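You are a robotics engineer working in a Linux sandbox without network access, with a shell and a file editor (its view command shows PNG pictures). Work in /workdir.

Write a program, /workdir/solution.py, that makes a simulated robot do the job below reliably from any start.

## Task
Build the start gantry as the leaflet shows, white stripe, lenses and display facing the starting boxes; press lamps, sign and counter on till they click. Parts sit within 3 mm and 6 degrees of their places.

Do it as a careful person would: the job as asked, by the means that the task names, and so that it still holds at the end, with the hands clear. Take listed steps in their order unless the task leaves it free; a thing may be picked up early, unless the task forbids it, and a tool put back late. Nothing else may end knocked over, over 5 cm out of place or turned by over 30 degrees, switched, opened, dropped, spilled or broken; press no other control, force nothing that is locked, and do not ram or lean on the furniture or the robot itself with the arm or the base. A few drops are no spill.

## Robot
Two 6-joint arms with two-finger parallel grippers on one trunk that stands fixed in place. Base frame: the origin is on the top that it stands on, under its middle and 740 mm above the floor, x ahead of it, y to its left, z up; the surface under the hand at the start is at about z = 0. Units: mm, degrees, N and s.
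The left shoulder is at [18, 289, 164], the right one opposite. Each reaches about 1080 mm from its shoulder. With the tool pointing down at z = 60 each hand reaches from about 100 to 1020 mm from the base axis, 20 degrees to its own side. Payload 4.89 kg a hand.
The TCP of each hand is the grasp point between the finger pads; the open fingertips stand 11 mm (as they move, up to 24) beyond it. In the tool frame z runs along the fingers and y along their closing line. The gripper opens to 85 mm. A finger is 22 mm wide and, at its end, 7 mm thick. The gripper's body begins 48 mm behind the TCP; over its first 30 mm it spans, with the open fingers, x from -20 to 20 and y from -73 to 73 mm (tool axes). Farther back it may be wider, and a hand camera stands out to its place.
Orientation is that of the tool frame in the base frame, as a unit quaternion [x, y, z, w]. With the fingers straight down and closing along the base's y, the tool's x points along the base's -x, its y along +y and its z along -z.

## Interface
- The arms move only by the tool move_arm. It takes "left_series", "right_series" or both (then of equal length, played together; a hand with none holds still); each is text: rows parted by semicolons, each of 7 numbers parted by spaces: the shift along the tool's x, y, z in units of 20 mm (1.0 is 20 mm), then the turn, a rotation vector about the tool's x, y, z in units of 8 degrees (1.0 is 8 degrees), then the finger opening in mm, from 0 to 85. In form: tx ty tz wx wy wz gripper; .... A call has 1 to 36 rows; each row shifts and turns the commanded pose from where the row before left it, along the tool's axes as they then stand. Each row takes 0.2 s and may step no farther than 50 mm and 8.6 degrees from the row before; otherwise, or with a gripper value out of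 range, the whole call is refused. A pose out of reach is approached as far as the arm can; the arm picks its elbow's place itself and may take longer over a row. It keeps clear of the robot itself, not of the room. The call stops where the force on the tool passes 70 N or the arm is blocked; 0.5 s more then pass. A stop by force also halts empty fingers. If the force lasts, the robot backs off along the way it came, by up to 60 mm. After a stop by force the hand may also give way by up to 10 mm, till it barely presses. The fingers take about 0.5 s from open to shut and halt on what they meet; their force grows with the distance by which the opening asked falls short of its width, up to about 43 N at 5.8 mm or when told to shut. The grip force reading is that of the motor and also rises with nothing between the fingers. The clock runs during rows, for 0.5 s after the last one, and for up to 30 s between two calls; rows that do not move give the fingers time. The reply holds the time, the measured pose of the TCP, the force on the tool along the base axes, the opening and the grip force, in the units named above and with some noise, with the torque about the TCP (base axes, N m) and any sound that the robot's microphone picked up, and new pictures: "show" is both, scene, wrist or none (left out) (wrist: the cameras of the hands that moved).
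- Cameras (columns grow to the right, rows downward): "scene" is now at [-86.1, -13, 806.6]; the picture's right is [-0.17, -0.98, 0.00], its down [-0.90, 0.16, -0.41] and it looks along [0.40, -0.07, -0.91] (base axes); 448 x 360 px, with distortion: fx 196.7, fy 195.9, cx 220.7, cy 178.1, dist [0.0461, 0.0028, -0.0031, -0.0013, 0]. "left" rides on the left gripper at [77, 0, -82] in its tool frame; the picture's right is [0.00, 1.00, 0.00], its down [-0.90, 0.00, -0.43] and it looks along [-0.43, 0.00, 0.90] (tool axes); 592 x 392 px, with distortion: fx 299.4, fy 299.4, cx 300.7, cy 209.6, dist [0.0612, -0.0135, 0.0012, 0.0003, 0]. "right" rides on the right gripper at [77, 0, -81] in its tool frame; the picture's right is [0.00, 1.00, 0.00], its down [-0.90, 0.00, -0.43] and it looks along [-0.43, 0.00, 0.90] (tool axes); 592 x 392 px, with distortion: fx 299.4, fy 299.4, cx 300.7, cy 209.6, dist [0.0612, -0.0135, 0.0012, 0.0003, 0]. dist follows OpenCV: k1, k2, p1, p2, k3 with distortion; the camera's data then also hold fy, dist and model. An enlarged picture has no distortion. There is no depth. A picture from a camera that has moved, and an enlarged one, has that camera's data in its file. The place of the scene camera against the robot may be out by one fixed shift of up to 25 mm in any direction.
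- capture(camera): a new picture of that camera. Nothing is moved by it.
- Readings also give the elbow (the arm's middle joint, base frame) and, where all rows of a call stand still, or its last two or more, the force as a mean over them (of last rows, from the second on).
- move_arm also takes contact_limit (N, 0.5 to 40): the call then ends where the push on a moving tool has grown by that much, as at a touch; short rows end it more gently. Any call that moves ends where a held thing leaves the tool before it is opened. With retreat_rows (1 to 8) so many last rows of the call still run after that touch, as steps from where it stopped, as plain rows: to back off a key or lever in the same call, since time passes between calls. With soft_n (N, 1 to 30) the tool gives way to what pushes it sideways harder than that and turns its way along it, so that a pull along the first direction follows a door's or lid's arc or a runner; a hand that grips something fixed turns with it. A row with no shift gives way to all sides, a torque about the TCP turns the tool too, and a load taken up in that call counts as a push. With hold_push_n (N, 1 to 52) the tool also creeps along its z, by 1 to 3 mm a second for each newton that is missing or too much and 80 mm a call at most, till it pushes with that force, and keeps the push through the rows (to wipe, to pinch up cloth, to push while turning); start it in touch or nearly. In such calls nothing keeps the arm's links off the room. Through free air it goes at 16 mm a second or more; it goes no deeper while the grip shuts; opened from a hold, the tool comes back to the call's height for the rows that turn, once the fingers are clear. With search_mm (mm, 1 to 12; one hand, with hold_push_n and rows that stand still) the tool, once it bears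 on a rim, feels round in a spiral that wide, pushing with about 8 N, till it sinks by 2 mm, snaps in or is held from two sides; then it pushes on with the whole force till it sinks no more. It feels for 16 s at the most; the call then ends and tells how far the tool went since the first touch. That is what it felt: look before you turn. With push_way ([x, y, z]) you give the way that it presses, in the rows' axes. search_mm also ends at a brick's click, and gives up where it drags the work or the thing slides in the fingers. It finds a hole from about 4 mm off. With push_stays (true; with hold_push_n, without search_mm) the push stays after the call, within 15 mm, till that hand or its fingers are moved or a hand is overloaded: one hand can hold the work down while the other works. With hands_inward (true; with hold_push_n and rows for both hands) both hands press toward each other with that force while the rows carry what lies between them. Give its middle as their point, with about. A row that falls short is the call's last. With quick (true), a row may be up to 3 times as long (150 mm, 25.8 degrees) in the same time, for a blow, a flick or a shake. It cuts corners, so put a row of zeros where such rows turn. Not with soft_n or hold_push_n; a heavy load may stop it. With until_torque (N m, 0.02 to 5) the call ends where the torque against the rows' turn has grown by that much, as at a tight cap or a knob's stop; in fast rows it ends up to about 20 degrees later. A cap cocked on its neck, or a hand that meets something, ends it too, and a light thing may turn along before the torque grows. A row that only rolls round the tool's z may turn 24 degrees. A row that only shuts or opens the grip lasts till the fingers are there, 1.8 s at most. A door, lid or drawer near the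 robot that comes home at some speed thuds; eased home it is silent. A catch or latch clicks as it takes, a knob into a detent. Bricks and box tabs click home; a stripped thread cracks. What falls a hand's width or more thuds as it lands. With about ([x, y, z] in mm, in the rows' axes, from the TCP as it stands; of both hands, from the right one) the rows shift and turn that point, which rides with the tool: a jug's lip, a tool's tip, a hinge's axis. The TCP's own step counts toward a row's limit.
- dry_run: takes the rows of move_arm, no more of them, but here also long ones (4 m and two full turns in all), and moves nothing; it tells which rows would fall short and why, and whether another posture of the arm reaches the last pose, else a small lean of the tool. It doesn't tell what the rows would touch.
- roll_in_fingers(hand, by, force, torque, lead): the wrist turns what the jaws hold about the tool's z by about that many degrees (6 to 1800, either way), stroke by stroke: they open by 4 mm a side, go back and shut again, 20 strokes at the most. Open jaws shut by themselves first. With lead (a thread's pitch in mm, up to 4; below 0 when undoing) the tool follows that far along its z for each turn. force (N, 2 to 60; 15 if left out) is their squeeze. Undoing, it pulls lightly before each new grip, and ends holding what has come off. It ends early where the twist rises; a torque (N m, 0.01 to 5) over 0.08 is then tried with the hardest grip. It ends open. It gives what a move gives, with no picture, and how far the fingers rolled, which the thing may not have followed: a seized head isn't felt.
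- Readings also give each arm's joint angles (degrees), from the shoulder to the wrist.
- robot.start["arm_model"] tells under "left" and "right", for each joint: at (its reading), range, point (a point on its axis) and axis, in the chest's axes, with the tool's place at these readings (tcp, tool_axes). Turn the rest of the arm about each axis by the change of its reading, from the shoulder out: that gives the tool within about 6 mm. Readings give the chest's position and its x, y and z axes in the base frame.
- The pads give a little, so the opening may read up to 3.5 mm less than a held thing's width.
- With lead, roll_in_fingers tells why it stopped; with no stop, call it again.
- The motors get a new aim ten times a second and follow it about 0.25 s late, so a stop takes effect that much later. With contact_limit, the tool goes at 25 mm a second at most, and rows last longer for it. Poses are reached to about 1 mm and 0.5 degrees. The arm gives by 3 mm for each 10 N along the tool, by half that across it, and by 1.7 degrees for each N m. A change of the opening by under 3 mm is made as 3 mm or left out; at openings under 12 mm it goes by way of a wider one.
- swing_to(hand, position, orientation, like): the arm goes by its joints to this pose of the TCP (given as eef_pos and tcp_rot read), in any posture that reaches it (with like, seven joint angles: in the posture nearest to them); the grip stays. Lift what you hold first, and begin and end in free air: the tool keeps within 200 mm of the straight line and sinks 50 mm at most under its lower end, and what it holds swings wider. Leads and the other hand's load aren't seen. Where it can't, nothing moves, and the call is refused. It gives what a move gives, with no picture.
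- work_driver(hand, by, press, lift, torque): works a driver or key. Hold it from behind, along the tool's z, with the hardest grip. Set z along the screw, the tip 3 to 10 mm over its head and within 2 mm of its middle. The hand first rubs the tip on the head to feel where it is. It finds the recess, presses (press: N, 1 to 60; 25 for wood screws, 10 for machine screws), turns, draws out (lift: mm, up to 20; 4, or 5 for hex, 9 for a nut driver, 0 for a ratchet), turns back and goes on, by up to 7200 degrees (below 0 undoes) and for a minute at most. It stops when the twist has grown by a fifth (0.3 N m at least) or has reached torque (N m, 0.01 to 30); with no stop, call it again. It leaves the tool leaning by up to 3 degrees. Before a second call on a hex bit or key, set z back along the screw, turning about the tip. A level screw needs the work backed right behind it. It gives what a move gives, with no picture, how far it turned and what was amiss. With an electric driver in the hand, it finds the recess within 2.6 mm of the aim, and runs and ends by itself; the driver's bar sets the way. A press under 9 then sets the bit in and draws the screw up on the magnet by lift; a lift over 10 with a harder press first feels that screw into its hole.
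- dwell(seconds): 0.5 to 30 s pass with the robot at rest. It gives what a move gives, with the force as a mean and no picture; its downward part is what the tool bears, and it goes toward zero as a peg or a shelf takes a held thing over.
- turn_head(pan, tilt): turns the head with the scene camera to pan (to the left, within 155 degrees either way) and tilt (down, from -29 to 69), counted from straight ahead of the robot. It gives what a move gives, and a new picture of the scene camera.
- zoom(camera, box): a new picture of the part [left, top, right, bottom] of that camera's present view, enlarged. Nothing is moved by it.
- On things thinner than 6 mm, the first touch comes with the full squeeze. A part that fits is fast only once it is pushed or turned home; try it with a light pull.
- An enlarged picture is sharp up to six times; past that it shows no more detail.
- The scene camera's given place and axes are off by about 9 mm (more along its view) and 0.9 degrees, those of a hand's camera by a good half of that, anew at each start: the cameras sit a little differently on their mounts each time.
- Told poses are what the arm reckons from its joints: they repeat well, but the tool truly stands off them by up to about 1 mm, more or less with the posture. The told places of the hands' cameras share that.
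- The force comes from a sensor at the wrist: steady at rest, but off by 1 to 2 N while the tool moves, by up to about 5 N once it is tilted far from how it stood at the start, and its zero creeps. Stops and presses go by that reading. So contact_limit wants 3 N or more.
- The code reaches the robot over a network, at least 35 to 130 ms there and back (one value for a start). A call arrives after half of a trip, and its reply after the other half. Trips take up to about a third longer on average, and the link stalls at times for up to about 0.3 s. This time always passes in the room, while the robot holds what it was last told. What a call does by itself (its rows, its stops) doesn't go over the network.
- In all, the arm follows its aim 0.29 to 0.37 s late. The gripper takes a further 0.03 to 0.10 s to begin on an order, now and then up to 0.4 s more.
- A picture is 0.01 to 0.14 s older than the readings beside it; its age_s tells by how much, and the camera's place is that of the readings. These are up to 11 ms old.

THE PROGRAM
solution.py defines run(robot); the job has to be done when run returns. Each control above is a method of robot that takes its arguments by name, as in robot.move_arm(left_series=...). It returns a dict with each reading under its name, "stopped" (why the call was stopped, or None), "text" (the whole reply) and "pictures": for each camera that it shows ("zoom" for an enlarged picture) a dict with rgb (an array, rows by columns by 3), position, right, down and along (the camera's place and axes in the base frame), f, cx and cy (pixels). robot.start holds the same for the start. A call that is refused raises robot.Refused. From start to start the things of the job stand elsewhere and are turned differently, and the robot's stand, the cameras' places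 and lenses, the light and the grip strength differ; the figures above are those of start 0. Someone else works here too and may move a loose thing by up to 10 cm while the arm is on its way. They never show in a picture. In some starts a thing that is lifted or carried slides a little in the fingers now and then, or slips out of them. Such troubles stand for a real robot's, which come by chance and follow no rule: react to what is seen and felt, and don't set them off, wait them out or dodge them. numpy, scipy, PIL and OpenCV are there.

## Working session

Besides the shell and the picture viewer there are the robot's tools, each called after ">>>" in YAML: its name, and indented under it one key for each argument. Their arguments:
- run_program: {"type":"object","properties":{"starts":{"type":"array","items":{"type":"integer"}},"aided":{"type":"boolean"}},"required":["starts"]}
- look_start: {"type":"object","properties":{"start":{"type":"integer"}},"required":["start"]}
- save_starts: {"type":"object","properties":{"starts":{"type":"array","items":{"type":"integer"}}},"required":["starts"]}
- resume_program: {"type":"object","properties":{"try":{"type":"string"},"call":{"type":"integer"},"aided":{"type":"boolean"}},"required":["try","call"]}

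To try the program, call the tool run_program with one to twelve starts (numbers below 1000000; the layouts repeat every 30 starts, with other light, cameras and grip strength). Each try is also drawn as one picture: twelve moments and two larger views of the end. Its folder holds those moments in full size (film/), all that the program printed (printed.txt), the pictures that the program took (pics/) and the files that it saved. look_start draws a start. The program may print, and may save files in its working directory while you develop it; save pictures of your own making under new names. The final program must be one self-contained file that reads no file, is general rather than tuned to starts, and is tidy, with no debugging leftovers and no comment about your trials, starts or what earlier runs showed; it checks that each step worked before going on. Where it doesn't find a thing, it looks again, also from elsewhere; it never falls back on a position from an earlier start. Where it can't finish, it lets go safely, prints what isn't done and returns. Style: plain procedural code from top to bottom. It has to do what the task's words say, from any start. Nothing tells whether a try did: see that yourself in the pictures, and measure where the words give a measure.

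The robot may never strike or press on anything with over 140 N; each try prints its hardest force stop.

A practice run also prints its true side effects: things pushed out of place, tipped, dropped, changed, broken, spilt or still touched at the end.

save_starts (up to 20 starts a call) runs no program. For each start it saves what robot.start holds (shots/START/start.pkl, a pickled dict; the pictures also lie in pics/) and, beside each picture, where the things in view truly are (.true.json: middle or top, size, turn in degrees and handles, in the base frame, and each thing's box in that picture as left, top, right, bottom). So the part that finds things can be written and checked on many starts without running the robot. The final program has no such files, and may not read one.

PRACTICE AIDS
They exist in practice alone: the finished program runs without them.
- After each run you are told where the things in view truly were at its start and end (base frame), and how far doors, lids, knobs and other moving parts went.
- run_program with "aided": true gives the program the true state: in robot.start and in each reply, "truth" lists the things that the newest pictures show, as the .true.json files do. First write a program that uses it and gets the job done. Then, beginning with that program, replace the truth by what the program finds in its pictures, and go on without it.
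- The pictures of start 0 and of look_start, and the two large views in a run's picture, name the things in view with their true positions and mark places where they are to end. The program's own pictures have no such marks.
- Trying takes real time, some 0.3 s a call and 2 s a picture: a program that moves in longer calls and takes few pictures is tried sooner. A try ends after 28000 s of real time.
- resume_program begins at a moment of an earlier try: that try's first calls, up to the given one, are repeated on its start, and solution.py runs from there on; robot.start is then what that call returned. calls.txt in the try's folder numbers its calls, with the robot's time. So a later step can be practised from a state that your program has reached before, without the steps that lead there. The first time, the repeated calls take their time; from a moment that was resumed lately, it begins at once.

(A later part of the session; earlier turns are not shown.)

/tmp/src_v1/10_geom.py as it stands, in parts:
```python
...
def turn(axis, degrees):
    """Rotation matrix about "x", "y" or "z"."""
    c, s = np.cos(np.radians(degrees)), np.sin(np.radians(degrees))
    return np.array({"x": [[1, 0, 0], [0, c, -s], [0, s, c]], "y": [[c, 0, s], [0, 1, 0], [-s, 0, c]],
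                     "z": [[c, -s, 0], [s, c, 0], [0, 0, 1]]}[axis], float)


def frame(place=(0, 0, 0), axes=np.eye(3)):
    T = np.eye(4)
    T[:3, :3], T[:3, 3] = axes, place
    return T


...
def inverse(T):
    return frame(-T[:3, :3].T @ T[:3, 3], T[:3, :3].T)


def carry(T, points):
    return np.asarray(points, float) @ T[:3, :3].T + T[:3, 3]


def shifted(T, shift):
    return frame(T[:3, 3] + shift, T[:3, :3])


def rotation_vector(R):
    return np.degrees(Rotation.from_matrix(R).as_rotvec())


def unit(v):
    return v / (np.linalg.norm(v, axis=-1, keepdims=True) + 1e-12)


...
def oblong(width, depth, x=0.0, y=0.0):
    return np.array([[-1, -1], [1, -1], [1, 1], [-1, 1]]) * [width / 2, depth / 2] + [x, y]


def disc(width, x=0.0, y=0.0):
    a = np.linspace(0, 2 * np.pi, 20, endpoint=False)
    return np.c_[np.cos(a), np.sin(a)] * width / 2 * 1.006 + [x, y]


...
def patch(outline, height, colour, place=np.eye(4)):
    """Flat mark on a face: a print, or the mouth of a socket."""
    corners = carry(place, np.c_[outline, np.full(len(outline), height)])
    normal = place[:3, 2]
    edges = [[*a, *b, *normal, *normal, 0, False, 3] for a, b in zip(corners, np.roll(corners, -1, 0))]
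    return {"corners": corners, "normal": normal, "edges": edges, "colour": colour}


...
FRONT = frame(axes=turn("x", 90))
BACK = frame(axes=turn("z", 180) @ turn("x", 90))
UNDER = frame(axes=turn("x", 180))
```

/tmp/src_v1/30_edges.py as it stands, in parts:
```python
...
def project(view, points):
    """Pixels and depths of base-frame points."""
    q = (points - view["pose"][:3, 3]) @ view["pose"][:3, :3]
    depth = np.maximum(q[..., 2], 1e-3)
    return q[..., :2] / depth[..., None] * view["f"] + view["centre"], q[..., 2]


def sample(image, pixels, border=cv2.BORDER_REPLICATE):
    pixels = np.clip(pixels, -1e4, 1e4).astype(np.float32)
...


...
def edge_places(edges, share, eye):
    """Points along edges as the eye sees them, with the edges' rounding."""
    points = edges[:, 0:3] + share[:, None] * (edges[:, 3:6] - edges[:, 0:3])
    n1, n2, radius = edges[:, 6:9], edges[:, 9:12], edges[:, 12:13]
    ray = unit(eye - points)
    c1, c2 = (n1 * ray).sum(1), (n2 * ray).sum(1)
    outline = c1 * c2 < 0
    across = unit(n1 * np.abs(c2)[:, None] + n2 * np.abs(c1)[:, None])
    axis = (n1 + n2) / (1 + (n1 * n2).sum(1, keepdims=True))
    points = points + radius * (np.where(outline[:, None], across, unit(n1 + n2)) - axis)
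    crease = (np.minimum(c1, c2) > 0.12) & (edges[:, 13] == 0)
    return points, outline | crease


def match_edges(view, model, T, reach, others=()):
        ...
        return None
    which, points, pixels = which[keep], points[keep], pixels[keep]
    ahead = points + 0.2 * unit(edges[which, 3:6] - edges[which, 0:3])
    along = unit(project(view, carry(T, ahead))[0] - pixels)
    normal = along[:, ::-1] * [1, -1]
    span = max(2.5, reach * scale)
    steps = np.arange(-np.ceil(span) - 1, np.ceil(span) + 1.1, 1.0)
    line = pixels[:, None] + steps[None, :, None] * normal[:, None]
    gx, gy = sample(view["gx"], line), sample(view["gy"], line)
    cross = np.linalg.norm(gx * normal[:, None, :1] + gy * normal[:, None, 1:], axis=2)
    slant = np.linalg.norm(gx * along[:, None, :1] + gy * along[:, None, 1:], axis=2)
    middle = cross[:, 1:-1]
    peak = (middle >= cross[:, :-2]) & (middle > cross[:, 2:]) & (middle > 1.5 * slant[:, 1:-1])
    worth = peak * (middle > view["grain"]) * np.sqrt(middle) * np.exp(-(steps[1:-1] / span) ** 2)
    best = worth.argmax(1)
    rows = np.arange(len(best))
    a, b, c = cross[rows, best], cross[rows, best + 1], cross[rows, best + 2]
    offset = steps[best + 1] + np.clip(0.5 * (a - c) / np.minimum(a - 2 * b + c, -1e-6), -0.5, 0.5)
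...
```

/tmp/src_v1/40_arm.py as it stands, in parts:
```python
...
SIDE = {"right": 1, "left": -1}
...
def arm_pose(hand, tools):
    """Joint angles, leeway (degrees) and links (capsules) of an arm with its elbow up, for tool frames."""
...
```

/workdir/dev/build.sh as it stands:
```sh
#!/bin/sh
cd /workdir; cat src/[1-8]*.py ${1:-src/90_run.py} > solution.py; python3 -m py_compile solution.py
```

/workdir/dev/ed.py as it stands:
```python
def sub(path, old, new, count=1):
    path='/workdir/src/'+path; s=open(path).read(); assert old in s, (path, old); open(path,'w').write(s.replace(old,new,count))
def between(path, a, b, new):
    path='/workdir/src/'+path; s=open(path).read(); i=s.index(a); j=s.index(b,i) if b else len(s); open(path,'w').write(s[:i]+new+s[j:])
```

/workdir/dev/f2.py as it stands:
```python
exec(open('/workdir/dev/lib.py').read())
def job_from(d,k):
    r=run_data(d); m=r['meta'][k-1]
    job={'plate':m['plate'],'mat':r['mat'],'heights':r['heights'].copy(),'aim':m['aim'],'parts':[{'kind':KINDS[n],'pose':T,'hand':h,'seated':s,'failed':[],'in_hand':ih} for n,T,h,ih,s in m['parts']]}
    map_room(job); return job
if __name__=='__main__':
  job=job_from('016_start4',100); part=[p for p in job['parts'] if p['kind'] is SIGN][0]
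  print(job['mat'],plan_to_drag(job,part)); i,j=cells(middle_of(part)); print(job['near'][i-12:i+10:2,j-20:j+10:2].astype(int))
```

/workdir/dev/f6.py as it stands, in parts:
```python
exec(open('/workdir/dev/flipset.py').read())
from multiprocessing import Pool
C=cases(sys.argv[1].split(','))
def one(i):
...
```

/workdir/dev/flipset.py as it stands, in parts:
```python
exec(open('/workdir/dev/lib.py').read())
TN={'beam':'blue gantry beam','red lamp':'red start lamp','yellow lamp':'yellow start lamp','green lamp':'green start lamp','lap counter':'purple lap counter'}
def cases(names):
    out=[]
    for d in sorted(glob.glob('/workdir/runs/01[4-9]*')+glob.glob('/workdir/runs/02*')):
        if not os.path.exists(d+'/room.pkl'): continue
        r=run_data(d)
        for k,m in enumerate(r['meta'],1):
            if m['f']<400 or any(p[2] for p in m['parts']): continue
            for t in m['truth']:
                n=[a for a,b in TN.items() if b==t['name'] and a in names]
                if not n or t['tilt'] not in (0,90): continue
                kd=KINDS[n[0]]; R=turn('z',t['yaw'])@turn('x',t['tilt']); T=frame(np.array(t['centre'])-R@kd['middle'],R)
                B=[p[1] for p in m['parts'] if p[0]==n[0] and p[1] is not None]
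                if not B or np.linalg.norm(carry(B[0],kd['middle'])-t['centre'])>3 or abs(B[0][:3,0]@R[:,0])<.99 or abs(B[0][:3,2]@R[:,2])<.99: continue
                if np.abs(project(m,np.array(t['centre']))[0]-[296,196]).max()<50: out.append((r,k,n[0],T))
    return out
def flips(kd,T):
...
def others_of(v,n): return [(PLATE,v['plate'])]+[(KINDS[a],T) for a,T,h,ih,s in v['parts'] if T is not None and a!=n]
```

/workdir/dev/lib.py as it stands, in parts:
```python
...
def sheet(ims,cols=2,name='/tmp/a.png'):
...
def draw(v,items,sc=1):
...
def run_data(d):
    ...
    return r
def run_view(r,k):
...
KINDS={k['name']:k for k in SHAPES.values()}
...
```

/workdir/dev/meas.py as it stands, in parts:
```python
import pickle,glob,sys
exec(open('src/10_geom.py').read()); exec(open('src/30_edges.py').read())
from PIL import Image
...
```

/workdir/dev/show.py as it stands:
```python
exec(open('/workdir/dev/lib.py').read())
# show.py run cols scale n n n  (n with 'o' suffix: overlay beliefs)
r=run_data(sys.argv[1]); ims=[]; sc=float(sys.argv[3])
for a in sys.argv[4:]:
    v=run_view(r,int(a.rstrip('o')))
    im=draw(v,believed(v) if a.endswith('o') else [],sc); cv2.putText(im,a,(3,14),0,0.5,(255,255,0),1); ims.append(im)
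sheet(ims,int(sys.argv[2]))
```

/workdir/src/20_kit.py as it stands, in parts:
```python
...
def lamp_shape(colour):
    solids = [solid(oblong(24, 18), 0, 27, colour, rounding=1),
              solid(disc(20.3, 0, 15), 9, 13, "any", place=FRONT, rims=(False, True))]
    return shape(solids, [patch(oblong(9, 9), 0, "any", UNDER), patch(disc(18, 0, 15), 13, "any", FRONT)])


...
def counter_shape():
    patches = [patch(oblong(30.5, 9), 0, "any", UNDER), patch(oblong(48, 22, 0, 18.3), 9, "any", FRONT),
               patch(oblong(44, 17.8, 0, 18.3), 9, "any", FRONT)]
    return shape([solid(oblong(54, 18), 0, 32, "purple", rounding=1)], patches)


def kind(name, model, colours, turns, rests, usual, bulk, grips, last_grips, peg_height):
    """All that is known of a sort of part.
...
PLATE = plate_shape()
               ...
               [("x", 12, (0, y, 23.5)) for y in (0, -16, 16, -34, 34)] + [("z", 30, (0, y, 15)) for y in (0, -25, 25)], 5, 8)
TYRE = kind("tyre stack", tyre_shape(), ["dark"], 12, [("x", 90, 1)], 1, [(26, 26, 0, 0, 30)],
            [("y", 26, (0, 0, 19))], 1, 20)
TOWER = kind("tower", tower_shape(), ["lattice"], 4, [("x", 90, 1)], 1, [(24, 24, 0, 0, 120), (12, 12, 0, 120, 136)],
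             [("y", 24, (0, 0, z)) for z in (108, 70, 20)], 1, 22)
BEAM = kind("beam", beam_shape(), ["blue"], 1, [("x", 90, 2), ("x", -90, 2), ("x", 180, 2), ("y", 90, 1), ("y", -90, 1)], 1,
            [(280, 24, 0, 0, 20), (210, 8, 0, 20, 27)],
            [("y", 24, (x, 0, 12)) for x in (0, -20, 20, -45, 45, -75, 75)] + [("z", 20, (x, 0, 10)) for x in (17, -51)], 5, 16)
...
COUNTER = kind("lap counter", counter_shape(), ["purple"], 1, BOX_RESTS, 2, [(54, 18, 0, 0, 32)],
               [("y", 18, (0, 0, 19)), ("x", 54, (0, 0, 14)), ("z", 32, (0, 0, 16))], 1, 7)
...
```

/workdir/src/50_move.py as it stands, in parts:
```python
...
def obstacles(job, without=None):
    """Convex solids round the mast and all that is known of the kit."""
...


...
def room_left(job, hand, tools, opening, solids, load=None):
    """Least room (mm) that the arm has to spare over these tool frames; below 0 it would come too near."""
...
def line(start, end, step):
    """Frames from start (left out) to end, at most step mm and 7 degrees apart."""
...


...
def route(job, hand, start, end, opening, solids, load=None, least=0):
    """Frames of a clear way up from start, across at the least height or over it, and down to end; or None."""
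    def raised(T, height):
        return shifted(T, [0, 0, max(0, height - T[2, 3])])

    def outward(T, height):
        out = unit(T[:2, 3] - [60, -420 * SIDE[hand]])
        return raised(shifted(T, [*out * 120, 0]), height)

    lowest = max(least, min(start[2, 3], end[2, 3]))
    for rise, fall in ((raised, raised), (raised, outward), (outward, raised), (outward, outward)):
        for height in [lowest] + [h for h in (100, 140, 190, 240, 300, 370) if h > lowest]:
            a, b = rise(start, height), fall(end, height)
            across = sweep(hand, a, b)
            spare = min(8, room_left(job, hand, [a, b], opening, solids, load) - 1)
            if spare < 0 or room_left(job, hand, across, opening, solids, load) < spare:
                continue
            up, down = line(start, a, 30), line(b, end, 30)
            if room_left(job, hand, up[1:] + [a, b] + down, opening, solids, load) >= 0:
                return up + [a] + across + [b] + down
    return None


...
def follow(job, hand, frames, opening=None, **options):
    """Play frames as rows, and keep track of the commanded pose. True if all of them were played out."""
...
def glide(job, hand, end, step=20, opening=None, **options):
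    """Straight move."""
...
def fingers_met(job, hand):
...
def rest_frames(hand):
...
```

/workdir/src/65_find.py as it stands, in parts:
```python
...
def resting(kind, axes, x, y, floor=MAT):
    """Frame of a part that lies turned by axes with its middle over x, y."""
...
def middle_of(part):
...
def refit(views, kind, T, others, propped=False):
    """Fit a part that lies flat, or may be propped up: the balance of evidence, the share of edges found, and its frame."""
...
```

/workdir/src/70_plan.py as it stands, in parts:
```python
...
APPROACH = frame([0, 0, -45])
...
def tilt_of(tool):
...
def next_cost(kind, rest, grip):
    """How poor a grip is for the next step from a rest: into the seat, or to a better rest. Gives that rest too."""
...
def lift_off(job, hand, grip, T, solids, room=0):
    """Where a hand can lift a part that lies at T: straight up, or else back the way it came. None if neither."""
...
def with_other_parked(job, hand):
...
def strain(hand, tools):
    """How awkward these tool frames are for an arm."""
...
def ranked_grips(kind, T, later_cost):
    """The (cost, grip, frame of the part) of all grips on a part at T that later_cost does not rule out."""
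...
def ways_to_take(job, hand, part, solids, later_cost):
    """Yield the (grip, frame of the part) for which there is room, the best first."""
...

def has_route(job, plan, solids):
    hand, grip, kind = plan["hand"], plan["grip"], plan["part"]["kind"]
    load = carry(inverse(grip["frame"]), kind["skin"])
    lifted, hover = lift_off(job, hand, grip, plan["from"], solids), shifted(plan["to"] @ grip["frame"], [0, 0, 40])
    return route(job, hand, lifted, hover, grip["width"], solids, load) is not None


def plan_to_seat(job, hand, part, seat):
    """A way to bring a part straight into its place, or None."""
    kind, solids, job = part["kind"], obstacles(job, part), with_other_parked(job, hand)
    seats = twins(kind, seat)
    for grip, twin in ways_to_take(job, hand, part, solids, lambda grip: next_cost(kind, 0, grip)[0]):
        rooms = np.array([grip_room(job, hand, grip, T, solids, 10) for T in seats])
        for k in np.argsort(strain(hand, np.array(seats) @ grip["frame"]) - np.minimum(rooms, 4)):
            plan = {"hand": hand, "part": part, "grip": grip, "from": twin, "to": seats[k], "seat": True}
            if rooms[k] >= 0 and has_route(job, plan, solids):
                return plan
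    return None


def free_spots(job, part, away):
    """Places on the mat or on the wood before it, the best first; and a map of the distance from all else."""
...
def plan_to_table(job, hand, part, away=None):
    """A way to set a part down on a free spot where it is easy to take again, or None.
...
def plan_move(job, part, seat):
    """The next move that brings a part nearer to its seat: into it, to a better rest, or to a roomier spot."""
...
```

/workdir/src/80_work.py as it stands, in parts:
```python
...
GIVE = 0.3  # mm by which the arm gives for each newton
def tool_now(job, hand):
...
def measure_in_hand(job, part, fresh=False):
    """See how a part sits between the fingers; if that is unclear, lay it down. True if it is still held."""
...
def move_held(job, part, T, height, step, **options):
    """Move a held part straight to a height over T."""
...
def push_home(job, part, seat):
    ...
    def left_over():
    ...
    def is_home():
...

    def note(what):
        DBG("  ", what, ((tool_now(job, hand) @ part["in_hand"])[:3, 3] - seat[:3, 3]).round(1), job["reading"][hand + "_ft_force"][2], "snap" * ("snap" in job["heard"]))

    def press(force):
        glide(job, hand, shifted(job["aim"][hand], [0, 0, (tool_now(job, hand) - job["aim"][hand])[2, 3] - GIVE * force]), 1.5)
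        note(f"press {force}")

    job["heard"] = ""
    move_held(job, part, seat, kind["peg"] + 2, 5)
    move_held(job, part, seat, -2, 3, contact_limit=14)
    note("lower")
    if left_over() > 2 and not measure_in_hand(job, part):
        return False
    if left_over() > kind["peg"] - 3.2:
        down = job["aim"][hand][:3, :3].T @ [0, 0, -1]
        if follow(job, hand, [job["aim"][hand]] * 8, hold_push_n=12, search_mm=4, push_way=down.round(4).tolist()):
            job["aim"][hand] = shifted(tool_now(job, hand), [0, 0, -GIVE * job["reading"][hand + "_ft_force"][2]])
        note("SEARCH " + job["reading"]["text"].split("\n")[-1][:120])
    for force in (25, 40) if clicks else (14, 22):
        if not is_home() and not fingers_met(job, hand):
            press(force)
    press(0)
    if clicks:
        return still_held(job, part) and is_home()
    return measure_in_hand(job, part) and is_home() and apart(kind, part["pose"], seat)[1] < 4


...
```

View /tmp/a.png

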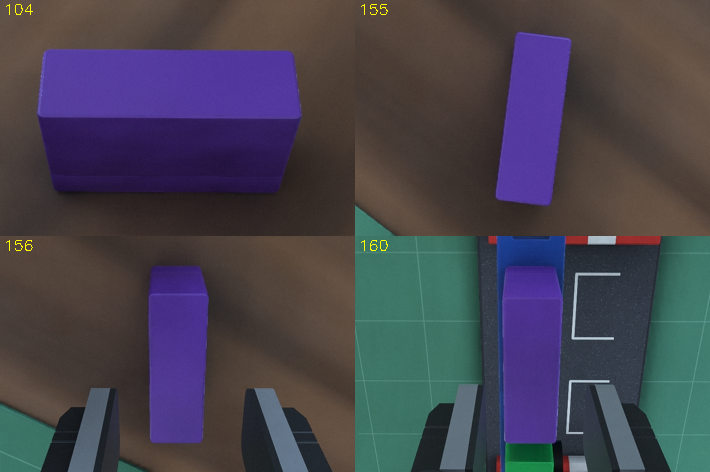

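```bash
cd /workdir && cat > dev/f7.py <<'E'
exec(open('/workdir/dev/flipset.py').read())
C=cases(['lap counter']); ims=[]
for d,kk,j in (('019_start1',91,2),('019_start5',117,2),('018_start9',101,2)):
    r,k,n,T=[c for c in C if c[0]['dir'].endswith(d) and c[1]==kk][0]; v=run_view(r,k); kd=KINDS[n]
    for X in (T,flips(kd,T)[j]):
        e,f,X=refit([v],kd,X,others_of(v,n)); im=draw(v,[(kd,X)],0.75); cv2.putText(im,f'{e} {f:.2f}',(3,14),0,0.5,(255,255,0),1); ims.append(im)
sheet([ims[i] for i in (0,2,4,1,3,5)],3)
E
python3 dev/f7.py
```

```text
(no output)
```

View /tmp/a.png

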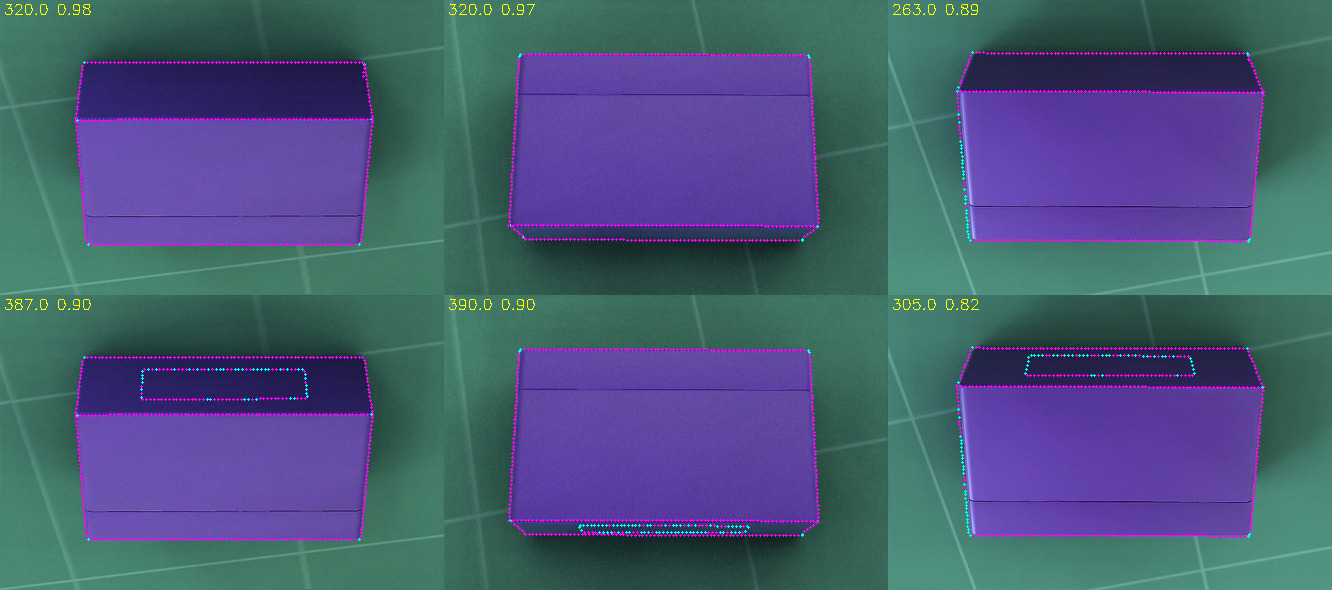

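```bash
cd /workdir && sed -i "s/ or abs(B\[0\]\[:3,2\]@R\[:,2\])<.99: continue/ or abs(B[0][:3,2]@R[:,2])<.99 or (t['tilt'] and B[0][:3,1]@R[:,1]<0): continue/" dev/flipset.py && cat > dev/f8.py <<'E'
exec(open('/workdir/dev/flipset.py').read())
for names in (['lap counter'],['red lamp'],['yellow lamp'],['green lamp']):
    C=cases(names); P=[]; zs=np.arange(3,12,0.1)
    for r,k,n,T in C[::2]:
        m=r['meta'][k-1]; kd=KINDS[n]
        if unit(carry(inverse(T),m['pose'][:3,3])-kd['middle'])[1]<0.85: continue
        v=run_view(r,k); T=refit([v],kd,T,others_of(v,n))[2]
        pts=np.array([[[x,9,z] for x in np.arange(-9,9,.5)] for z in zs]); g=sample(v['rgb'].astype(np.float32).sum(2),project(v,carry(T,pts))[0]).mean(1)
        d=g/np.median(g); P.append((round(zs[d.argmin()],1),round(1-d.min(),2)))
    P=np.array(P); print(names,len(P),np.percentile(P[:,0],[10,50,90]),np.percentile(P[:,1],[10,50,90]))
E
python3 dev/f8.py
```

```text
['lap counter'] 64 [7.9 8.1 8.1] [0.09 0.14 0.37]
['red lamp'] 33 [8.  8.  8.1] [0.11 0.26 0.39]
['yellow lamp'] 33 [7.8 8.  8.1] [0.09 0.24 0.4 ]
['green lamp'] 25 [7.94 8.   8.16] [0.18 0.28 0.48]
```

```bash
cd /workdir && python3 - <<'E'
exec(open('dev/ed.py').read())
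sub('10_geom.py','"""Flat mark on a face: a print, or the mouth of a socket."""','"""Flat mark on a face: a print, the mouth of a socket, or a line."""')
sub('10_geom.py','''    edges = [[*a, *b, *normal, *normal, 0, False, 3] for a, b in zip(corners, np.roll(corners, -1, 0))]
''','''    pairs = zip(corners, np.roll(corners, -1, 0)) if len(corners) > 2 else [corners]
    edges = [[*a, *b, *normal, *normal, 0, False, 3] for a, b in pairs]
''')
sub('10_geom.py','''UNDER = frame(axes=turn("x", 180))
''','''UNDER = frame(axes=turn("x", 180))


def seam(width, depth, height):
    """A line over the sides and the back of a box."""
    return [patch(np.array([[1 - span / 2, height], [span / 2 - 1, height]]), out / 2, "any", frame(axes=turn("z", yaw)) @ FRONT)
            for yaw, span, out in ((90, depth, width), (180, width, depth), (270, depth, width))]
''')
sub('20_kit.py','patch(disc(18, 0, 15), 13, "any", FRONT)])','patch(disc(18, 0, 15), 13, "any", FRONT), *seam(24, 18, 8)])')
sub('20_kit.py','''patch(oblong(44, 17.8, 0, 18.3), 9, "any", FRONT)]''','''patch(oblong(44, 17.8, 0, 18.3), 9, "any", FRONT), *seam(54, 18, 8)]''')
sub('30_edges.py','crease = (np.minimum(c1, c2) > 0.12) & (edges[:, 13] == 0)','crease = (np.minimum(c1, c2) > np.where(edges[:, 14] > 1, 0.38, 0.12)) & (edges[:, 13] == 0)')
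sub('30_edges.py','''    gx, gy = sample(view["gx"], line), sample(view["gy"], line)
''','''    gx, gy = (sum(sample(view[name], line + aside * along[:, None]) for aside in (-2.5, 0, 2.5)) / 3 for name in ("gx", "gy"))
''')
E
python3 dev/f6.py "lap counter" 5; python3 dev/f6.py "red lamp,yellow lamp,green lamp" 7;  python3 dev/f6.py "beam" 3
```

```text
190 lost>20 [1 0 0] lost>50 [0 0 0] won>70 [154 190 190]
[-25, 204, 195] 016_start2 179 lap counter [-0.47  0.02  0.88] 146
[-13, 230, 219] 016_start2 183 lap counter [-0.48  0.02  0.88] 156
[-10, 222, 213] 019_start5 174 lap counter [-0.49 -0.01  0.87] 162
[-7, 382, 380] 020_start7 126 lap counter [0.02 0.29 0.96] 283
[-7, 233, 221] 021_start11 204 lap counter [-0.45  0.01  0.89] 164
499 lost>20 [0 0 0] lost>50 [0 0 0] won>70 [490 496 495]
[0, 0, 0] 018_start0 96 yellow lamp [-0.    0.99  0.16] 0
[0, 0, 0] 019_start0 89 yellow lamp [0.01 0.99 0.15] 0
[0, 0, 0] 020_start8 180 green lamp [ 0.02 -0.64  0.76] 0
[48, 88, 7] 014_start14 187 yellow lamp [ 0.01 -0.9   0.44] 141
[14, 157, 145] 020_start6 92 yellow lamp [-0.01  0.32  0.95] 92
[16, 152, 203] 020_start7 84 red lamp [0.02 0.29 0.96] 109
[16, 315, 255] 021_start36 135 green lamp [0.08 0.53 0.84] 220
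16 lost>20 [1 0 0] lost>50 [1 0 0] won>70 [15 15 16]
[-176, 58, 262] 014_start14 189 beam [-0.51 -0.64  0.57] -79
[87, 122, 122] 020_start7 142 beam [0.01 0.01 1.  ] 278
[89, 282, 282] 016_start9 128 beam [-0.01  0.01  1.  ] 356
```

```bash
cd /workdir && cat > dev/f9.py <<'E'
exec(open('/workdir/dev/flipset.py').read())
from multiprocessing import Pool
TN.update({'barrier':'striped barrier','tyre stack':'tyre stack','tower':'lattice tower','sign':'chequered sign'})
C=[]
for d in sorted(glob.glob('/workdir/runs/019*')+glob.glob('/workdir/runs/021*')):
    r=run_data(d)
    for k,m in enumerate(r['meta'],1):
        if m['f']<400 or any(p[2] for p in m['parts']): continue
        for i,(n,T,h,ih,s) in enumerate(m['parts']):
            if T is None: continue
            c=carry(T,KINDS[n]['middle'])
            if np.abs(project(m,c)[0]-[296,196]).max()<(40 if n!='beam' else 100) and any(t['name']==TN[n] and np.linalg.norm(t['centre']-c)<3 for t in m['truth']): C.append((r,k,i))
def one(j):
    r,k,i=C[j]; v=run_view(r,k); n,T=v['parts'][i][:2]
    e,f,X=refit([v],KINDS[n],T,[(PLATE,v['plate'])]+[(KINDS[p[0]],p[1]) for a,p in enumerate(v['parts']) if a!=i and p[1] is not None])
    return n.split()[-1],f,e,r['dir'][-11:].strip('/s'),k
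with Pool(2) as p: R=p.map(one,range(len(C)))
for n in sorted({x[0] for x in R}):
    F=sorted((round(x[1],2),x[3],x[4]) for x in R if x[0]==n and x[1]>0); print(n,len(F),np.percentile([f[0] for f in F],[5,25,50]),F[:3])
E
python3 dev/f9.py; python3 - <<'E'
exec(open('/workdir/dev/flipset.py').read())
r,k,n,T=[c for c in cases(['beam']) if c[1]==189][0]; v=run_view(r,k); e,f,X=refit([v],BEAM,T,others_of(v,n)); sheet([draw(v,[(BEAM,X)],1.5)],1)
E
```

```text
barrier 53 [0.74 0.86 0.89] [(0.47, '019_start5', 39), (0.68, '019_start3', 36), (0.69, '019_start3', 37)]
beam 17 [0.87 0.89 0.92] [(0.87, '019_start5', 137), (0.87, '021_start11', 146), (0.88, '019_start0', 117)]
counter 100 [0.77 0.96 0.99] [(0.56, '021_start11', 216), (0.67, '021_start36', 152), (0.68, '021_start13', 101)]
lamp 193 [0.8  0.93 0.96] [(0.53, '019_start5', 71), (0.65, '021_start13', 70), (0.66, '021_start13', 92)]
sign 65 [0.93 0.96 0.97] [(0.89, '021_start13', 98), (0.91, '021_start11', 191), (0.93, '019_start1', 78)]
stack 62 [0.8  0.82 0.9 ] [(0.8, '019_start3', 51), (0.8, '021_start12', 55), (0.8, '021_start12', 63)]
tower 57 [0.63 0.76 0.8 ] [(0.52, '021_start12', 189), (0.54, '021_start11', 209), (0.62, '021_start36', 207)]
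```

View /tmp/a.png

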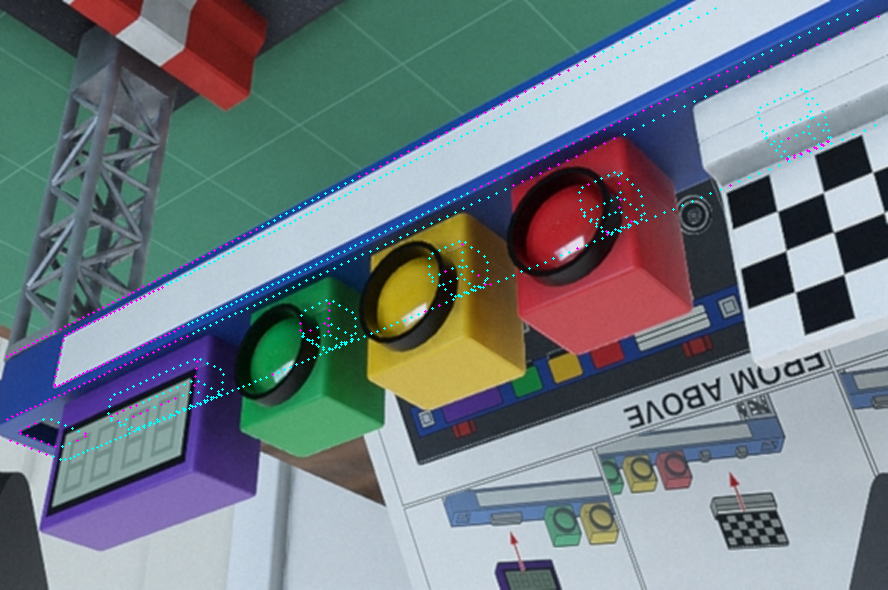

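```bash
cd /workdir && sed -n '/take tyre/,/take red/p' runs/021_start36/log.txt | sed 's/stopped in.*measure//' | cut -c1-110 | head -42; echo; sed -n '/take lap counter/,$p' runs/021_start12/log.txt | uniq -c | cut -c5-130 | head -30
```

```text
take tyre stack r #48 [243. -19.  17.] 0.81 0.5 0.7 tilt 0 seat
  support #51 0.92 [0.7 0.6 0.1] 0.1
   lower [ 0.1  0.  -0.5] 6.2 
   press 0 [ 0.2  0.1 -0.5] 1.4 
  seated #53 tyre stack 0.89 1.4 0.3
take tyre stack r #56 [ 239. -429.   17.] 0.97 0.7 1.0 tilt 30 seat
  support #59 0.49 [-0.1  0.3 -0. ] 0.0
PLATE [-0.2 -0.2  0.1]
  support #63 0.53 [ 0.1  0.2 -0. ] 0.0
   lower [-0.4  0.2 16.9] 1.7 
   press 14 [-0.4  0.1 16. ] 13.7 
   press 22 [-1.   0.4 15.4] 21.6 
   press 0 [-1.3  0.2 14.6] -0.2 
  support #67 0.68 [-0.4  0.1 -0. ] 0.0
   lower [-0.2  0.4 16. ] 1.3 
   press 14 [-0.5  0.4 15.4] 13.3 
   press 22 [-0.5  0.1  8.8] 1.7 
   press 0 [-0.5  0.1  8.7] 1.3 
ASIDE tyre stack
  set down [ 0.5 -0.5 -1.6] [190.  10.   2.] tilt 31
  fallen #75 3 [(847, 0.86, 0)] [190.6   9.1  16.1] [0. 0. 1.]
take tyre stack r #76 [191.   9.  16.] 0.95 0.6 1.0 tilt 30 seat
  support #79 0.69 [-0.4  0.2 -0. ] 0.0
   lower [-0.1  0.3 16.3] 1.1 
   press 14 [-0.2  0.5 15.8] 13.3 
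   press 22 [-0.4  0.2  9.1] 1.3 
   press 0 [-0.4  0.2  9. ] 1.0 
  support #83 0.51 [-0.1  0.3 -0. ] 0.0
   lower [-0.3  0.4 16. ] 1.0 
   press 14 [-0.3  0.4 15.7] 14.3 
   press 22 [-0.6  0.5 15.4] 22.2 
   press 0 [-0.8  0.5 15.4] 0.0 
  support #87 0.58 [-0.1  0.2 -0. ] 0.0
   lower [ 0.1  0.7 16.1] 1.1 
   press 14 [ 0.1  0.6 15.9] 13.5 
   press 22 [-0.5  0.9 15.1] 21.4 
   press 0 [-0.6  0.6 13.9] -1.4 
ASIDE tyre stack
  set down [ 0.5  0.5 -1.7] [190.  10.   2.] tilt 31
  fallen #95 3 [(811, 0.83, 0)] [190.8   9.8  16.6] [ 0. -0.  1.]
take tyre stack r #96 [190.  10.  17.] 0.95 0.6 0.2 tilt 30 seat
  support #99 0.91 [-1.   0.3 -0.2] 0.1

  1 take lap counter r #120 [  98. -232.    9.] 0.98 1.2 1.0 tilt 15 
  1   set down [ 0.9 -0.1  0.1] [ 176. -110.    9.] tilt 15
 13 NO WAY to take lap counter
  1 take tower r #152 [358.  27.  70.] 0.75 0.6 0.4 tilt 0 seat
  1 DROP tower #153 588 [383. -22. 173.] 0.0
  1 STOP right 27.3 [383. -22. 173.] dropped []
  1 LOST tower [383. -22. 120.] head pan, tilt: [-25.0, 64.2]
  1   TRUTH #154 594s lattice tower [460.0, -7.0, 14.0] -88.0 90 off 473
  1   try #155 tower [460.  -8.  14.] 0.95 [(74, 0.66), (71, 0.64), (63, 0.64)]
  1 spot tower [460.  -8.  14.] 0.95 [(74, 0.66), (71, 0.64), (63, 0.64)]
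  1   fallen #159 3 [(109, 0.56, 1)] [459.7  -7.9  12.8] [-0.01  1.   -0.  ]
  1 NO PLAN tower [460.  -8.  13.]
  1 FAILED Traceback (most recent call last):
  1   File "solution.py", line 1961, in work
  1     build(job)
  1     ~~~~~^^^^^
  1   File "solution.py", line 1946, in build
  1     raise RuntimeError(f"a {kind['name']} could not be put in its place")
  1 RuntimeError: a tower could not be put in its place
  1 
 14 NO WAY to take lap counter
  1   fallen #191 3 [(211, 0.62, 1)] [459.9  -7.8  12.8] [-0.  1.  0.]
  1 NO PLAN tower [460.  -8.  13.]
  1 FAILED Traceback (most recent call last):
  1   File "solution.py", line 1961, in work
  1     build(job)
  1     ~~~~~^^^^^
  1   File "solution.py", line 1946, in build
  1     raise RuntimeError(f"a {kind['name']} could not be put in its place")
  1 RuntimeError: a tower could not be put in its place
```

```bash
cd /workdir && python3 dev/show.py 021_start36 3 0.7 62o 63o 64o 66o 68o 80o; python3 - <<'E'
exec(open('/workdir/dev/lib.py').read())
r=run_data('021_start36')
for k in (57,58,62,64,65,66,68,78,80,98,100):
    v=r['meta'][k-1]
    h=[v['tool']@ih for n,T,h,ih,s in v['parts'] if h]
    if h: c=carry(h[0],TYRE['middle']); print(k,[(t['centre'],t['tilt']) for t in v['truth'] if 'tyre' in t['name'] and np.linalg.norm(t['centre']-c)<30],c.round(1),h[0][:3,2].round(2),v['tool'][:3,2].round(2),v['tool'][:3,1].round(2))
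E
sed -n '/take tyre stack r #96/,/take red/p' runs/021_start36/log.txt | head -6
```

```text
57 [([238.0, -429.0, 58.0], 2)] [ 239.7 -428.8   57.6] [-0.02  0.02  1.  ] [-0.38 -0.32 -0.87] [-0.61  0.79 -0.03]
58 [([230.0, -354.0, 59.0], 1)] [ 231.2 -353.    58.9] [-0.  0.  1.] [ 0.01 -0.51 -0.86] [-1.   -0.01 -0.  ]
62 [([231.0, -354.0, 60.0], 1)] [ 232.  -353.1   58.9] [-0.    0.01  1.  ] [ 0.01 -0.52 -0.86] [-1.   -0.01 -0.  ]
64 [([231.0, -353.0, 47.0], 1)] [ 231.4 -352.5   45.5] [ 0. -0.  1.] [ 0.   -0.51 -0.86] [-1.   -0.01  0.  ]
65 [([230.0, -353.0, 45.0], 1)] [ 230.4 -352.4   43.2] [ 0. -0.  1.] [ 0.   -0.51 -0.86] [-1. -0.  0.]
66 [([231.0, -353.0, 60.0], 1)] [ 231.7 -352.8   58.3] [-0.  0.  1.] [ 0.01 -0.51 -0.86] [-1.   -0.01 -0.  ]
68 [([230.0, -353.0, 46.0], 1)] [ 231.1 -351.8   44.8] [0.   0.01 1.  ] [ 0.   -0.52 -0.86] [-1. -0.  0.]
78 [([230.0, -353.0, 59.0], 1)] [ 231.2 -352.8   58.8] [-0. -0.  1.] [ 0.01 -0.52 -0.86] [-1.   -0.01 -0.  ]
80 [([230.0, -353.0, 46.0], 1)] [ 231.2 -352.4   44.8] [ 0. -0.  1.] [ 0.   -0.51 -0.86] [-1.   -0.01  0.  ]
98 [([231.0, -352.0, 59.0], 0)] [ 231.7 -351.6   58.9] [-0. -0.  1.] [ 0.01 -0.5  -0.86] [1.   0.01 0.  ]
100 [([230.0, -353.0, 45.0], 0)] [ 230.2 -351.9   45. ] [-0. -0.  1.] [ 0.01 -0.5  -0.86] [1.   0.01 0.  ]
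take tyre stack r #96 [190.  10.  17.] 0.95 0.6 0.2 tilt 30 seat
  support #99 0.91 [-1.   0.3 -0.2] 0.1
   lower [ 0.  -0.3 16.7] 0.4 
   press 14 [-0.  -0.4 12.4] 0.3 
   press 22 [-0.1 -0.2  5.5] 0.5 
   press 0 [-0.2 -0.3  5.6] 0.3 
```

View /tmp/a.png

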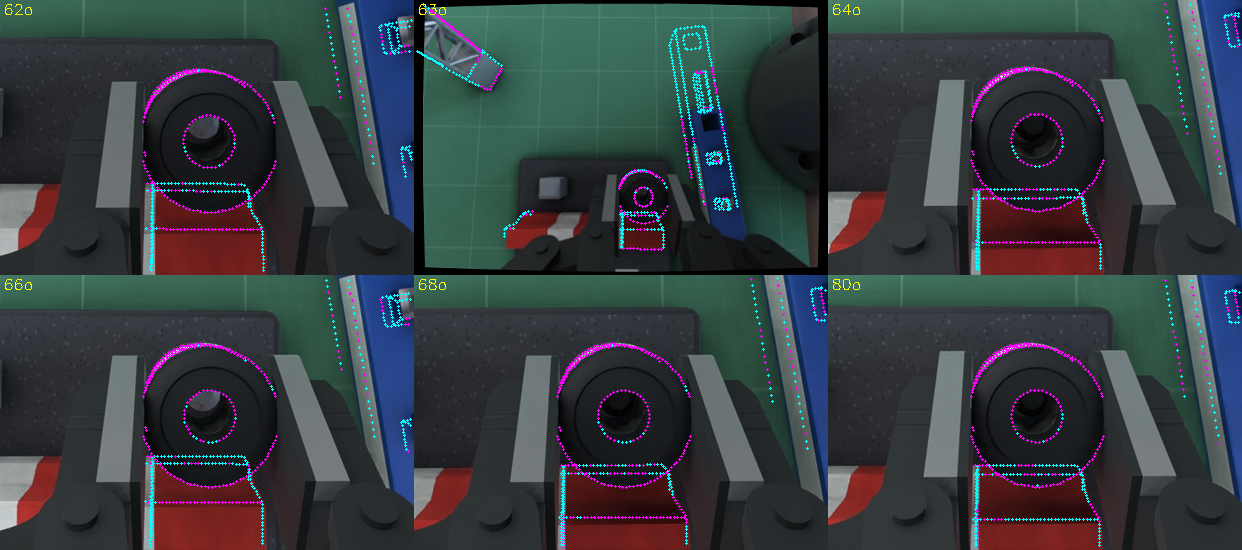

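```bash
cd /workdir && python3 - <<'E'
exec(open('dev/ed.py').read())
between('80_work.py','''    job["heard"] = ""
    move_held''','''    if clicks:
        return still''','''    job["heard"] = ""
    move_held(job, part, seat, kind["peg"] + 2, 5)
    for force in (25, 40) if clicks else (14, 22):
        glide(job, hand, shifted(job["aim"][hand], [0, 0, -left_over() - 2]), 3, contact_limit=14)
        note("lower")
        if left_over() > 2 and not measure_in_hand(job, part):
            return False
        if left_over() > 3.5:
            feel_for_hole()
        if not is_home() and not fingers_met(job, hand):
            press(force)
        press(0)
        if is_home() or fingers_met(job, hand):
            break
''')
sub('80_work.py','''        note(f"press {force}")
''','''        if force: note(f"press {force}")

    def feel_for_hole():
        down = job["aim"][hand][:3, :3].T @ [0, 0, -1]
        if follow(job, hand, [job["aim"][hand]] * 8, hold_push_n=12, search_mm=4, push_way=down.round(4).tolist()):
            job["aim"][hand] = shifted(tool_now(job, hand), [0, 0, -GIVE * job["reading"][hand + "_ft_force"][2]])
        note("SEARCH " + str(job["reading"]["stopped"])[30:70])
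''')
sub('70_plan.py','''        for k in np.argsort(strain(hand, np.array(seats) @ grip["frame"]) - np.minimum(rooms, 4)):
''','''        turning = [np.linalg.norm(rotation_vector(T[:3, :3] @ twin[:3, :3].T)) / 30 for T in seats]
        for k in np.argsort(strain(hand, np.array(seats) @ grip["frame"]) + turning - np.minimum(rooms, 4)):
''')
E
cat > dev/f10.py <<'E'
__name__='x'; exec(open('/workdir/dev/f2.py').read())
job=job_from('021_start12',126); job['opening']={'right':85,'left':85}; part=[p for p in job['parts'] if p['kind'] is COUNTER][0]
plan=plan_move(job,part,None); tool=plan['from']@plan['grip']['frame']; A=tool@APPROACH; sol=obstacles(job); w=plan['grip']['width']+16
print(middle_of(part),plan['hand'],A[:3,3],A[:3,2],arm_pose('right',A[None])[:2])
print([round(room_left(job,'right',[shifted(A,[0,0,z])],w,sol),1) for z in range(0,300,25)])
print([round(room_left(job,'right',[tool@frame([0,0,-z])],w,sol),1) for z in range(0,300,25)])
job=job_from('021_start12',160); part=[p for p in job['parts'] if p['kind'] is TOWER and p['pose'] is not None and abs(p['pose'][2,2])<.5][0]
print(part['pose'].round(2)); sol=obstacles(job,part); j=with_other_parked(job,'right')
for nm,lc in (('up',lambda g:next_cost(TOWER,1,g)[0]),('any',lambda g:0)):
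    W=ranked_grips(TOWER,part['pose'],lc); print(nm,len(W),len(list(ways_to_take(j,'right',part,sol,lc))),sorted({(round(g['frame'][2,3]),round(tilt_of(t@g['frame']))) for c,g,t in W})[:30])
E
python3 dev/f10.py; python3 dev/show.py 021_start12 2 1 126o 154o
```

```text
[ 161.45 -110.24    8.99] right [ 117.94 -110.36   57.15] [ 0.71  0.   -0.71] (array([[ 86.15,   7.62, 150.71, 162.34, 134.97,  84.42]]), array([6.79]))
[np.float64(9.6), np.float64(10.8), np.float64(14.1), np.float64(29.6), np.float64(29.2), np.float64(28.8), np.float64(28.4), np.float64(28.0), np.float64(27.6), np.float64(27.2), np.float64(26.8), np.float64(26.4)]
[np.float64(5.2), np.float64(7.6), np.float64(9.6), np.float64(10.9), np.float64(12.7), np.float64(15.7), np.float64(17.2), np.float64(17.0), np.float64(16.8), np.float64(16.5), np.float64(16.3), np.float64(18.4)]
[[ -0.03   0.     1.   391.7 ]
 [  1.     0.01   0.03 -10.13]
 [ -0.01   1.    -0.    12.83]
 [  0.     0.     0.     1.  ]]
up 128 0 [(30, 30), (31, 30), (32, 30), (33, 30), (34, 30), (35, 45), (36, 45), (38, 45), (39, 45), (80, 30), (81, 30), (82, 30), (83, 30), (84, 30), (85, 45), (86, 45), (88, 45), (89, 45), (92, 60), (93, 60), (118, 30), (119, 30), (120, 30), (121, 30), (122, 30), (123, 45), (124, 45), (126, 45), (127, 45), (128, 60)]
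any 480 142 [(-3, 60), (-2, 60), (0, 60), (1, 45), (2, 45), (2, 60), (4, 45), (5, 45), (6, 30), (7, 30), (8, 30), (9, 30), (10, 30), (13, 15), (14, 15), (15, 15), (16, 15), (20, 0), (24, 15), (25, 15), (26, 15), (27, 15), (30, 30), (31, 30), (32, 30), (33, 30), (34, 30), (35, 45), (36, 45), (38, 45)]
```

View /tmp/a.png

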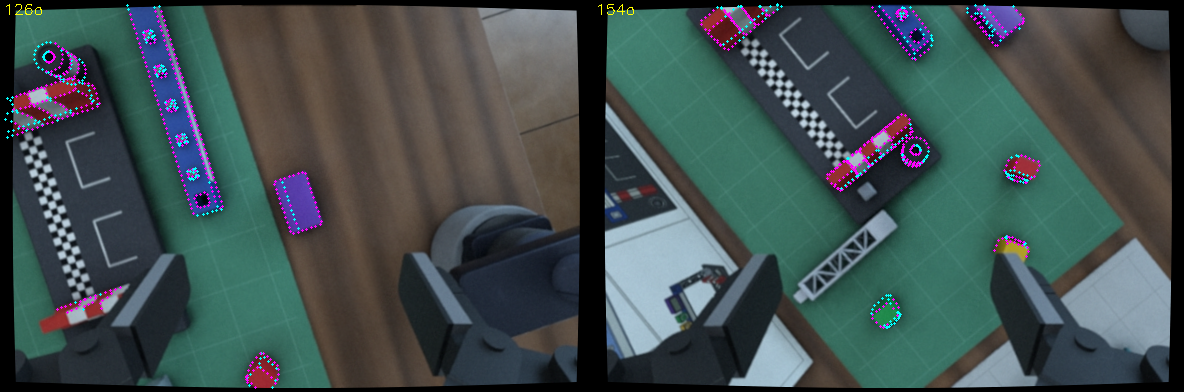

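```bash
cd /workdir && cat > dev/f11.py <<'E'
__name__='x'; exec(open('/workdir/dev/f2.py').read())
job=job_from('021_start12',160); part=[p for p in job['parts'] if p['kind'] is TOWER and p['pose'] is not None and abs(p['pose'][2,2])<.5][0]
import collections; N=collections.Counter()
def spy(n):
    f=globals()[n]
    def g(*a,**k):
        o=f(*a,**k); N[n,bool(o)]+=1; return o
    globals()[n]=g
spy('easy_to_take'); spy('has_route')
t0=time.time(); p=plan_to_table(job,'right',part,middle_of(part)); print(p and p['to'],N,time.time()-t0)
spots,clear=free_spots(job,part,middle_of(part)); print(len(spots),np.array(spots[:60:4])[:,:2].tolist())
ways = ranked_grips(TOWER, resting(TOWER, TOWER["rests"][1], 0, 0), lambda grip: next_cost(TOWER, 1, grip)[0])
G=[(round(c),g['frame'][:3,3].round(),round(tilt_of(t@g['frame'])),np.allclose(t[:3,:3],TOWER['rests'][1])) for c,g,t in ways[:6]]; print(G)
E
python3 dev/f11.py
```

```text
None Counter() 0.22684502601623535
33 [[490.0, -140.0], [490.0, -260.0], [310.0, 40.0], [250.0, -80.0], [250.0, -20.0], [340.0, -380.0], [460.0, -350.0], [490.0, -470.0], [430.0, -470.0]]
[(117, array([-16.,   0., 124.]), 45, False), (117, array([-16.,   0., 124.]), 45, False), (117, array([ 16.,   0., 124.]), 45, False), (117, array([ 16.,   0., 124.]), 45, False), (120, array([-15.,   0., 123.]), 45, False), (120, array([-15.,   0., 123.]), 45, False)]
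```

```bash
cd /workdir && python3 - <<'E'
exec(open('dev/ed.py').read())
sub('20_kit.py','12, [("x", 90, 1)], 1,','12, [("y", 90, 1)], 1,')
sub('20_kit.py','4, [("x", 90, 1)], 1,','4, [("y", 90, 1)], 1,')
between('50_move.py','''    def raised(T, height):''','''            across = sweep''','''    def vias(T):
        return [T, shifted(T, [*120 * unit(T[:2, 3] - [60, -420 * SIDE[hand]]), 0]), shifted(T, [max(400 - T[0, 3], -120), 0, 0])]

    lowest = max(least, min(start[2, 3], end[2, 3]))
    for first, last in sorted(itertools.product(range(3), repeat=2), key=max):
        for height in [lowest] + [h for h in (100, 140, 190, 240, 300, 370) if h > lowest]:
            a, b = (shifted(T, [0, 0, max(0, height - T[2, 3])]) for T in (vias(start)[first], vias(end)[last]))
            spare = min(8, room_left(job, hand, [a, b], opening, solids, load) - 1)
            if spare < 0:
                continue
''')
sub('50_move.py','''            spare = min(8, room_left(job, hand, [a, b], opening, solids, load) - 1)
            if spare < 0 or room_left(job, hand, across, opening, solids, load) < spare:''','''            if room_left(job, hand, across, opening, solids, load) < spare:''')
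sub('50_move.py','''"""Frames of a clear way up from start, across at the least height or over it, and down to end; or None."""''','''"""Frames of a clear way up from start, across at the least height or over it, and down to end; or None.

    Where straight up or down will not do, the way slants out from the arm's foot, or toward the table's middle.
    """''')
between('70_plan.py','def has_route(','def plan_to_seat(','''def has_route(job, plan, solids):
    """Whether the hand can get to the part, and with it to where it is to go."""
    hand, grip, kind = plan["hand"], plan["grip"], plan["part"]["kind"]
    load = carry(inverse(grip["frame"]), kind["skin"])
    lifted, hover = lift_off(job, hand, grip, plan["from"], solids), shifted(plan["to"] @ grip["frame"], [0, 0, 40])
    return (route(job, hand, lifted, hover, grip["width"], solids, load) is not None
            and route(job, hand, rest_frames(hand)[1], plan["from"] @ grip["frame"] @ APPROACH, grip["width"] + 16, solids) is not None)


''')
E
sed -n '/^def route/,/^def tool_frame/p' src/50_move.py; python3 dev/f11.py | cut -c1-200; cat >> dev/f10.py <<'E'
job=job_from('021_start12',126); sol=obstacles(job); t0=time.time(); R=route(job,'right',job['aim']['right'],A,w,sol); print(R and len(R),time.time()-t0)
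E
python3 dev/f10.py | tail -1
```

```text
def route(job, hand, start, end, opening, solids, load=None, least=0):
    """Frames of a clear way up from start, across at the least height or over it, and down to end; or None.

    Where straight up or down will not do, the way slants out from the arm's foot, or toward the table's middle.
    """
    def vias(T):
        return [T, shifted(T, [*120 * unit(T[:2, 3] - [60, -420 * SIDE[hand]]), 0]), shifted(T, [max(400 - T[0, 3], -120), 0, 0])]

    lowest = max(least, min(start[2, 3], end[2, 3]))
    for first, last in sorted(itertools.product(range(3), repeat=2), key=max):
        for height in [lowest] + [h for h in (100, 140, 190, 240, 300, 370) if h > lowest]:
            a, b = (shifted(T, [0, 0, max(0, height - T[2, 3])]) for T in (vias(start)[first], vias(end)[last]))
            spare = min(8, room_left(job, hand, [a, b], opening, solids, load) - 1)
            if spare < 0:
                continue
            across = sweep(hand, a, b)
            if room_left(job, hand, across, opening, solids, load) < spare:
                continue
            up, down = line(start, a, 30), line(b, end, 30)
            if room_left(job, hand, up[1:] + [a, b] + down, opening, solids, load) >= 0:
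                return up + [a] + across + [b] + down
    return None


def tool_frame(reading, hand):
[[   0.   -1.    0.  490.]
 [   0.    0.    1. -208.]
 [  -1.    0.    0.   14.]
 [   0.    0.    0.    1.]] Counter({('easy_to_take', False): 1, ('easy_to_take', True): 1, ('has_route', True): 1}) 0.3933737277984619
33 [[490.0, -140.0], [490.0, -260.0], [310.0, 40.0], [250.0, -80.0], [250.0, -20.0], [340.0, -380.0], [460.0, -350.0], [490.0, -470.0], [430.0, -470.0]]
[(117, array([-16.,   0., 124.]), 45, True), (117, array([-16.,   0., 124.]), 45, True), (117, array([ 16.,   0., 124.]), 45, False), (117, array([ 16.,   0., 124.]), 45, False), (120, array([-15.,   
28 0.28624749183654785
```

```bash
cd /workdir && dev/build.sh dev/t_all.py
```

```text
(no output)
```

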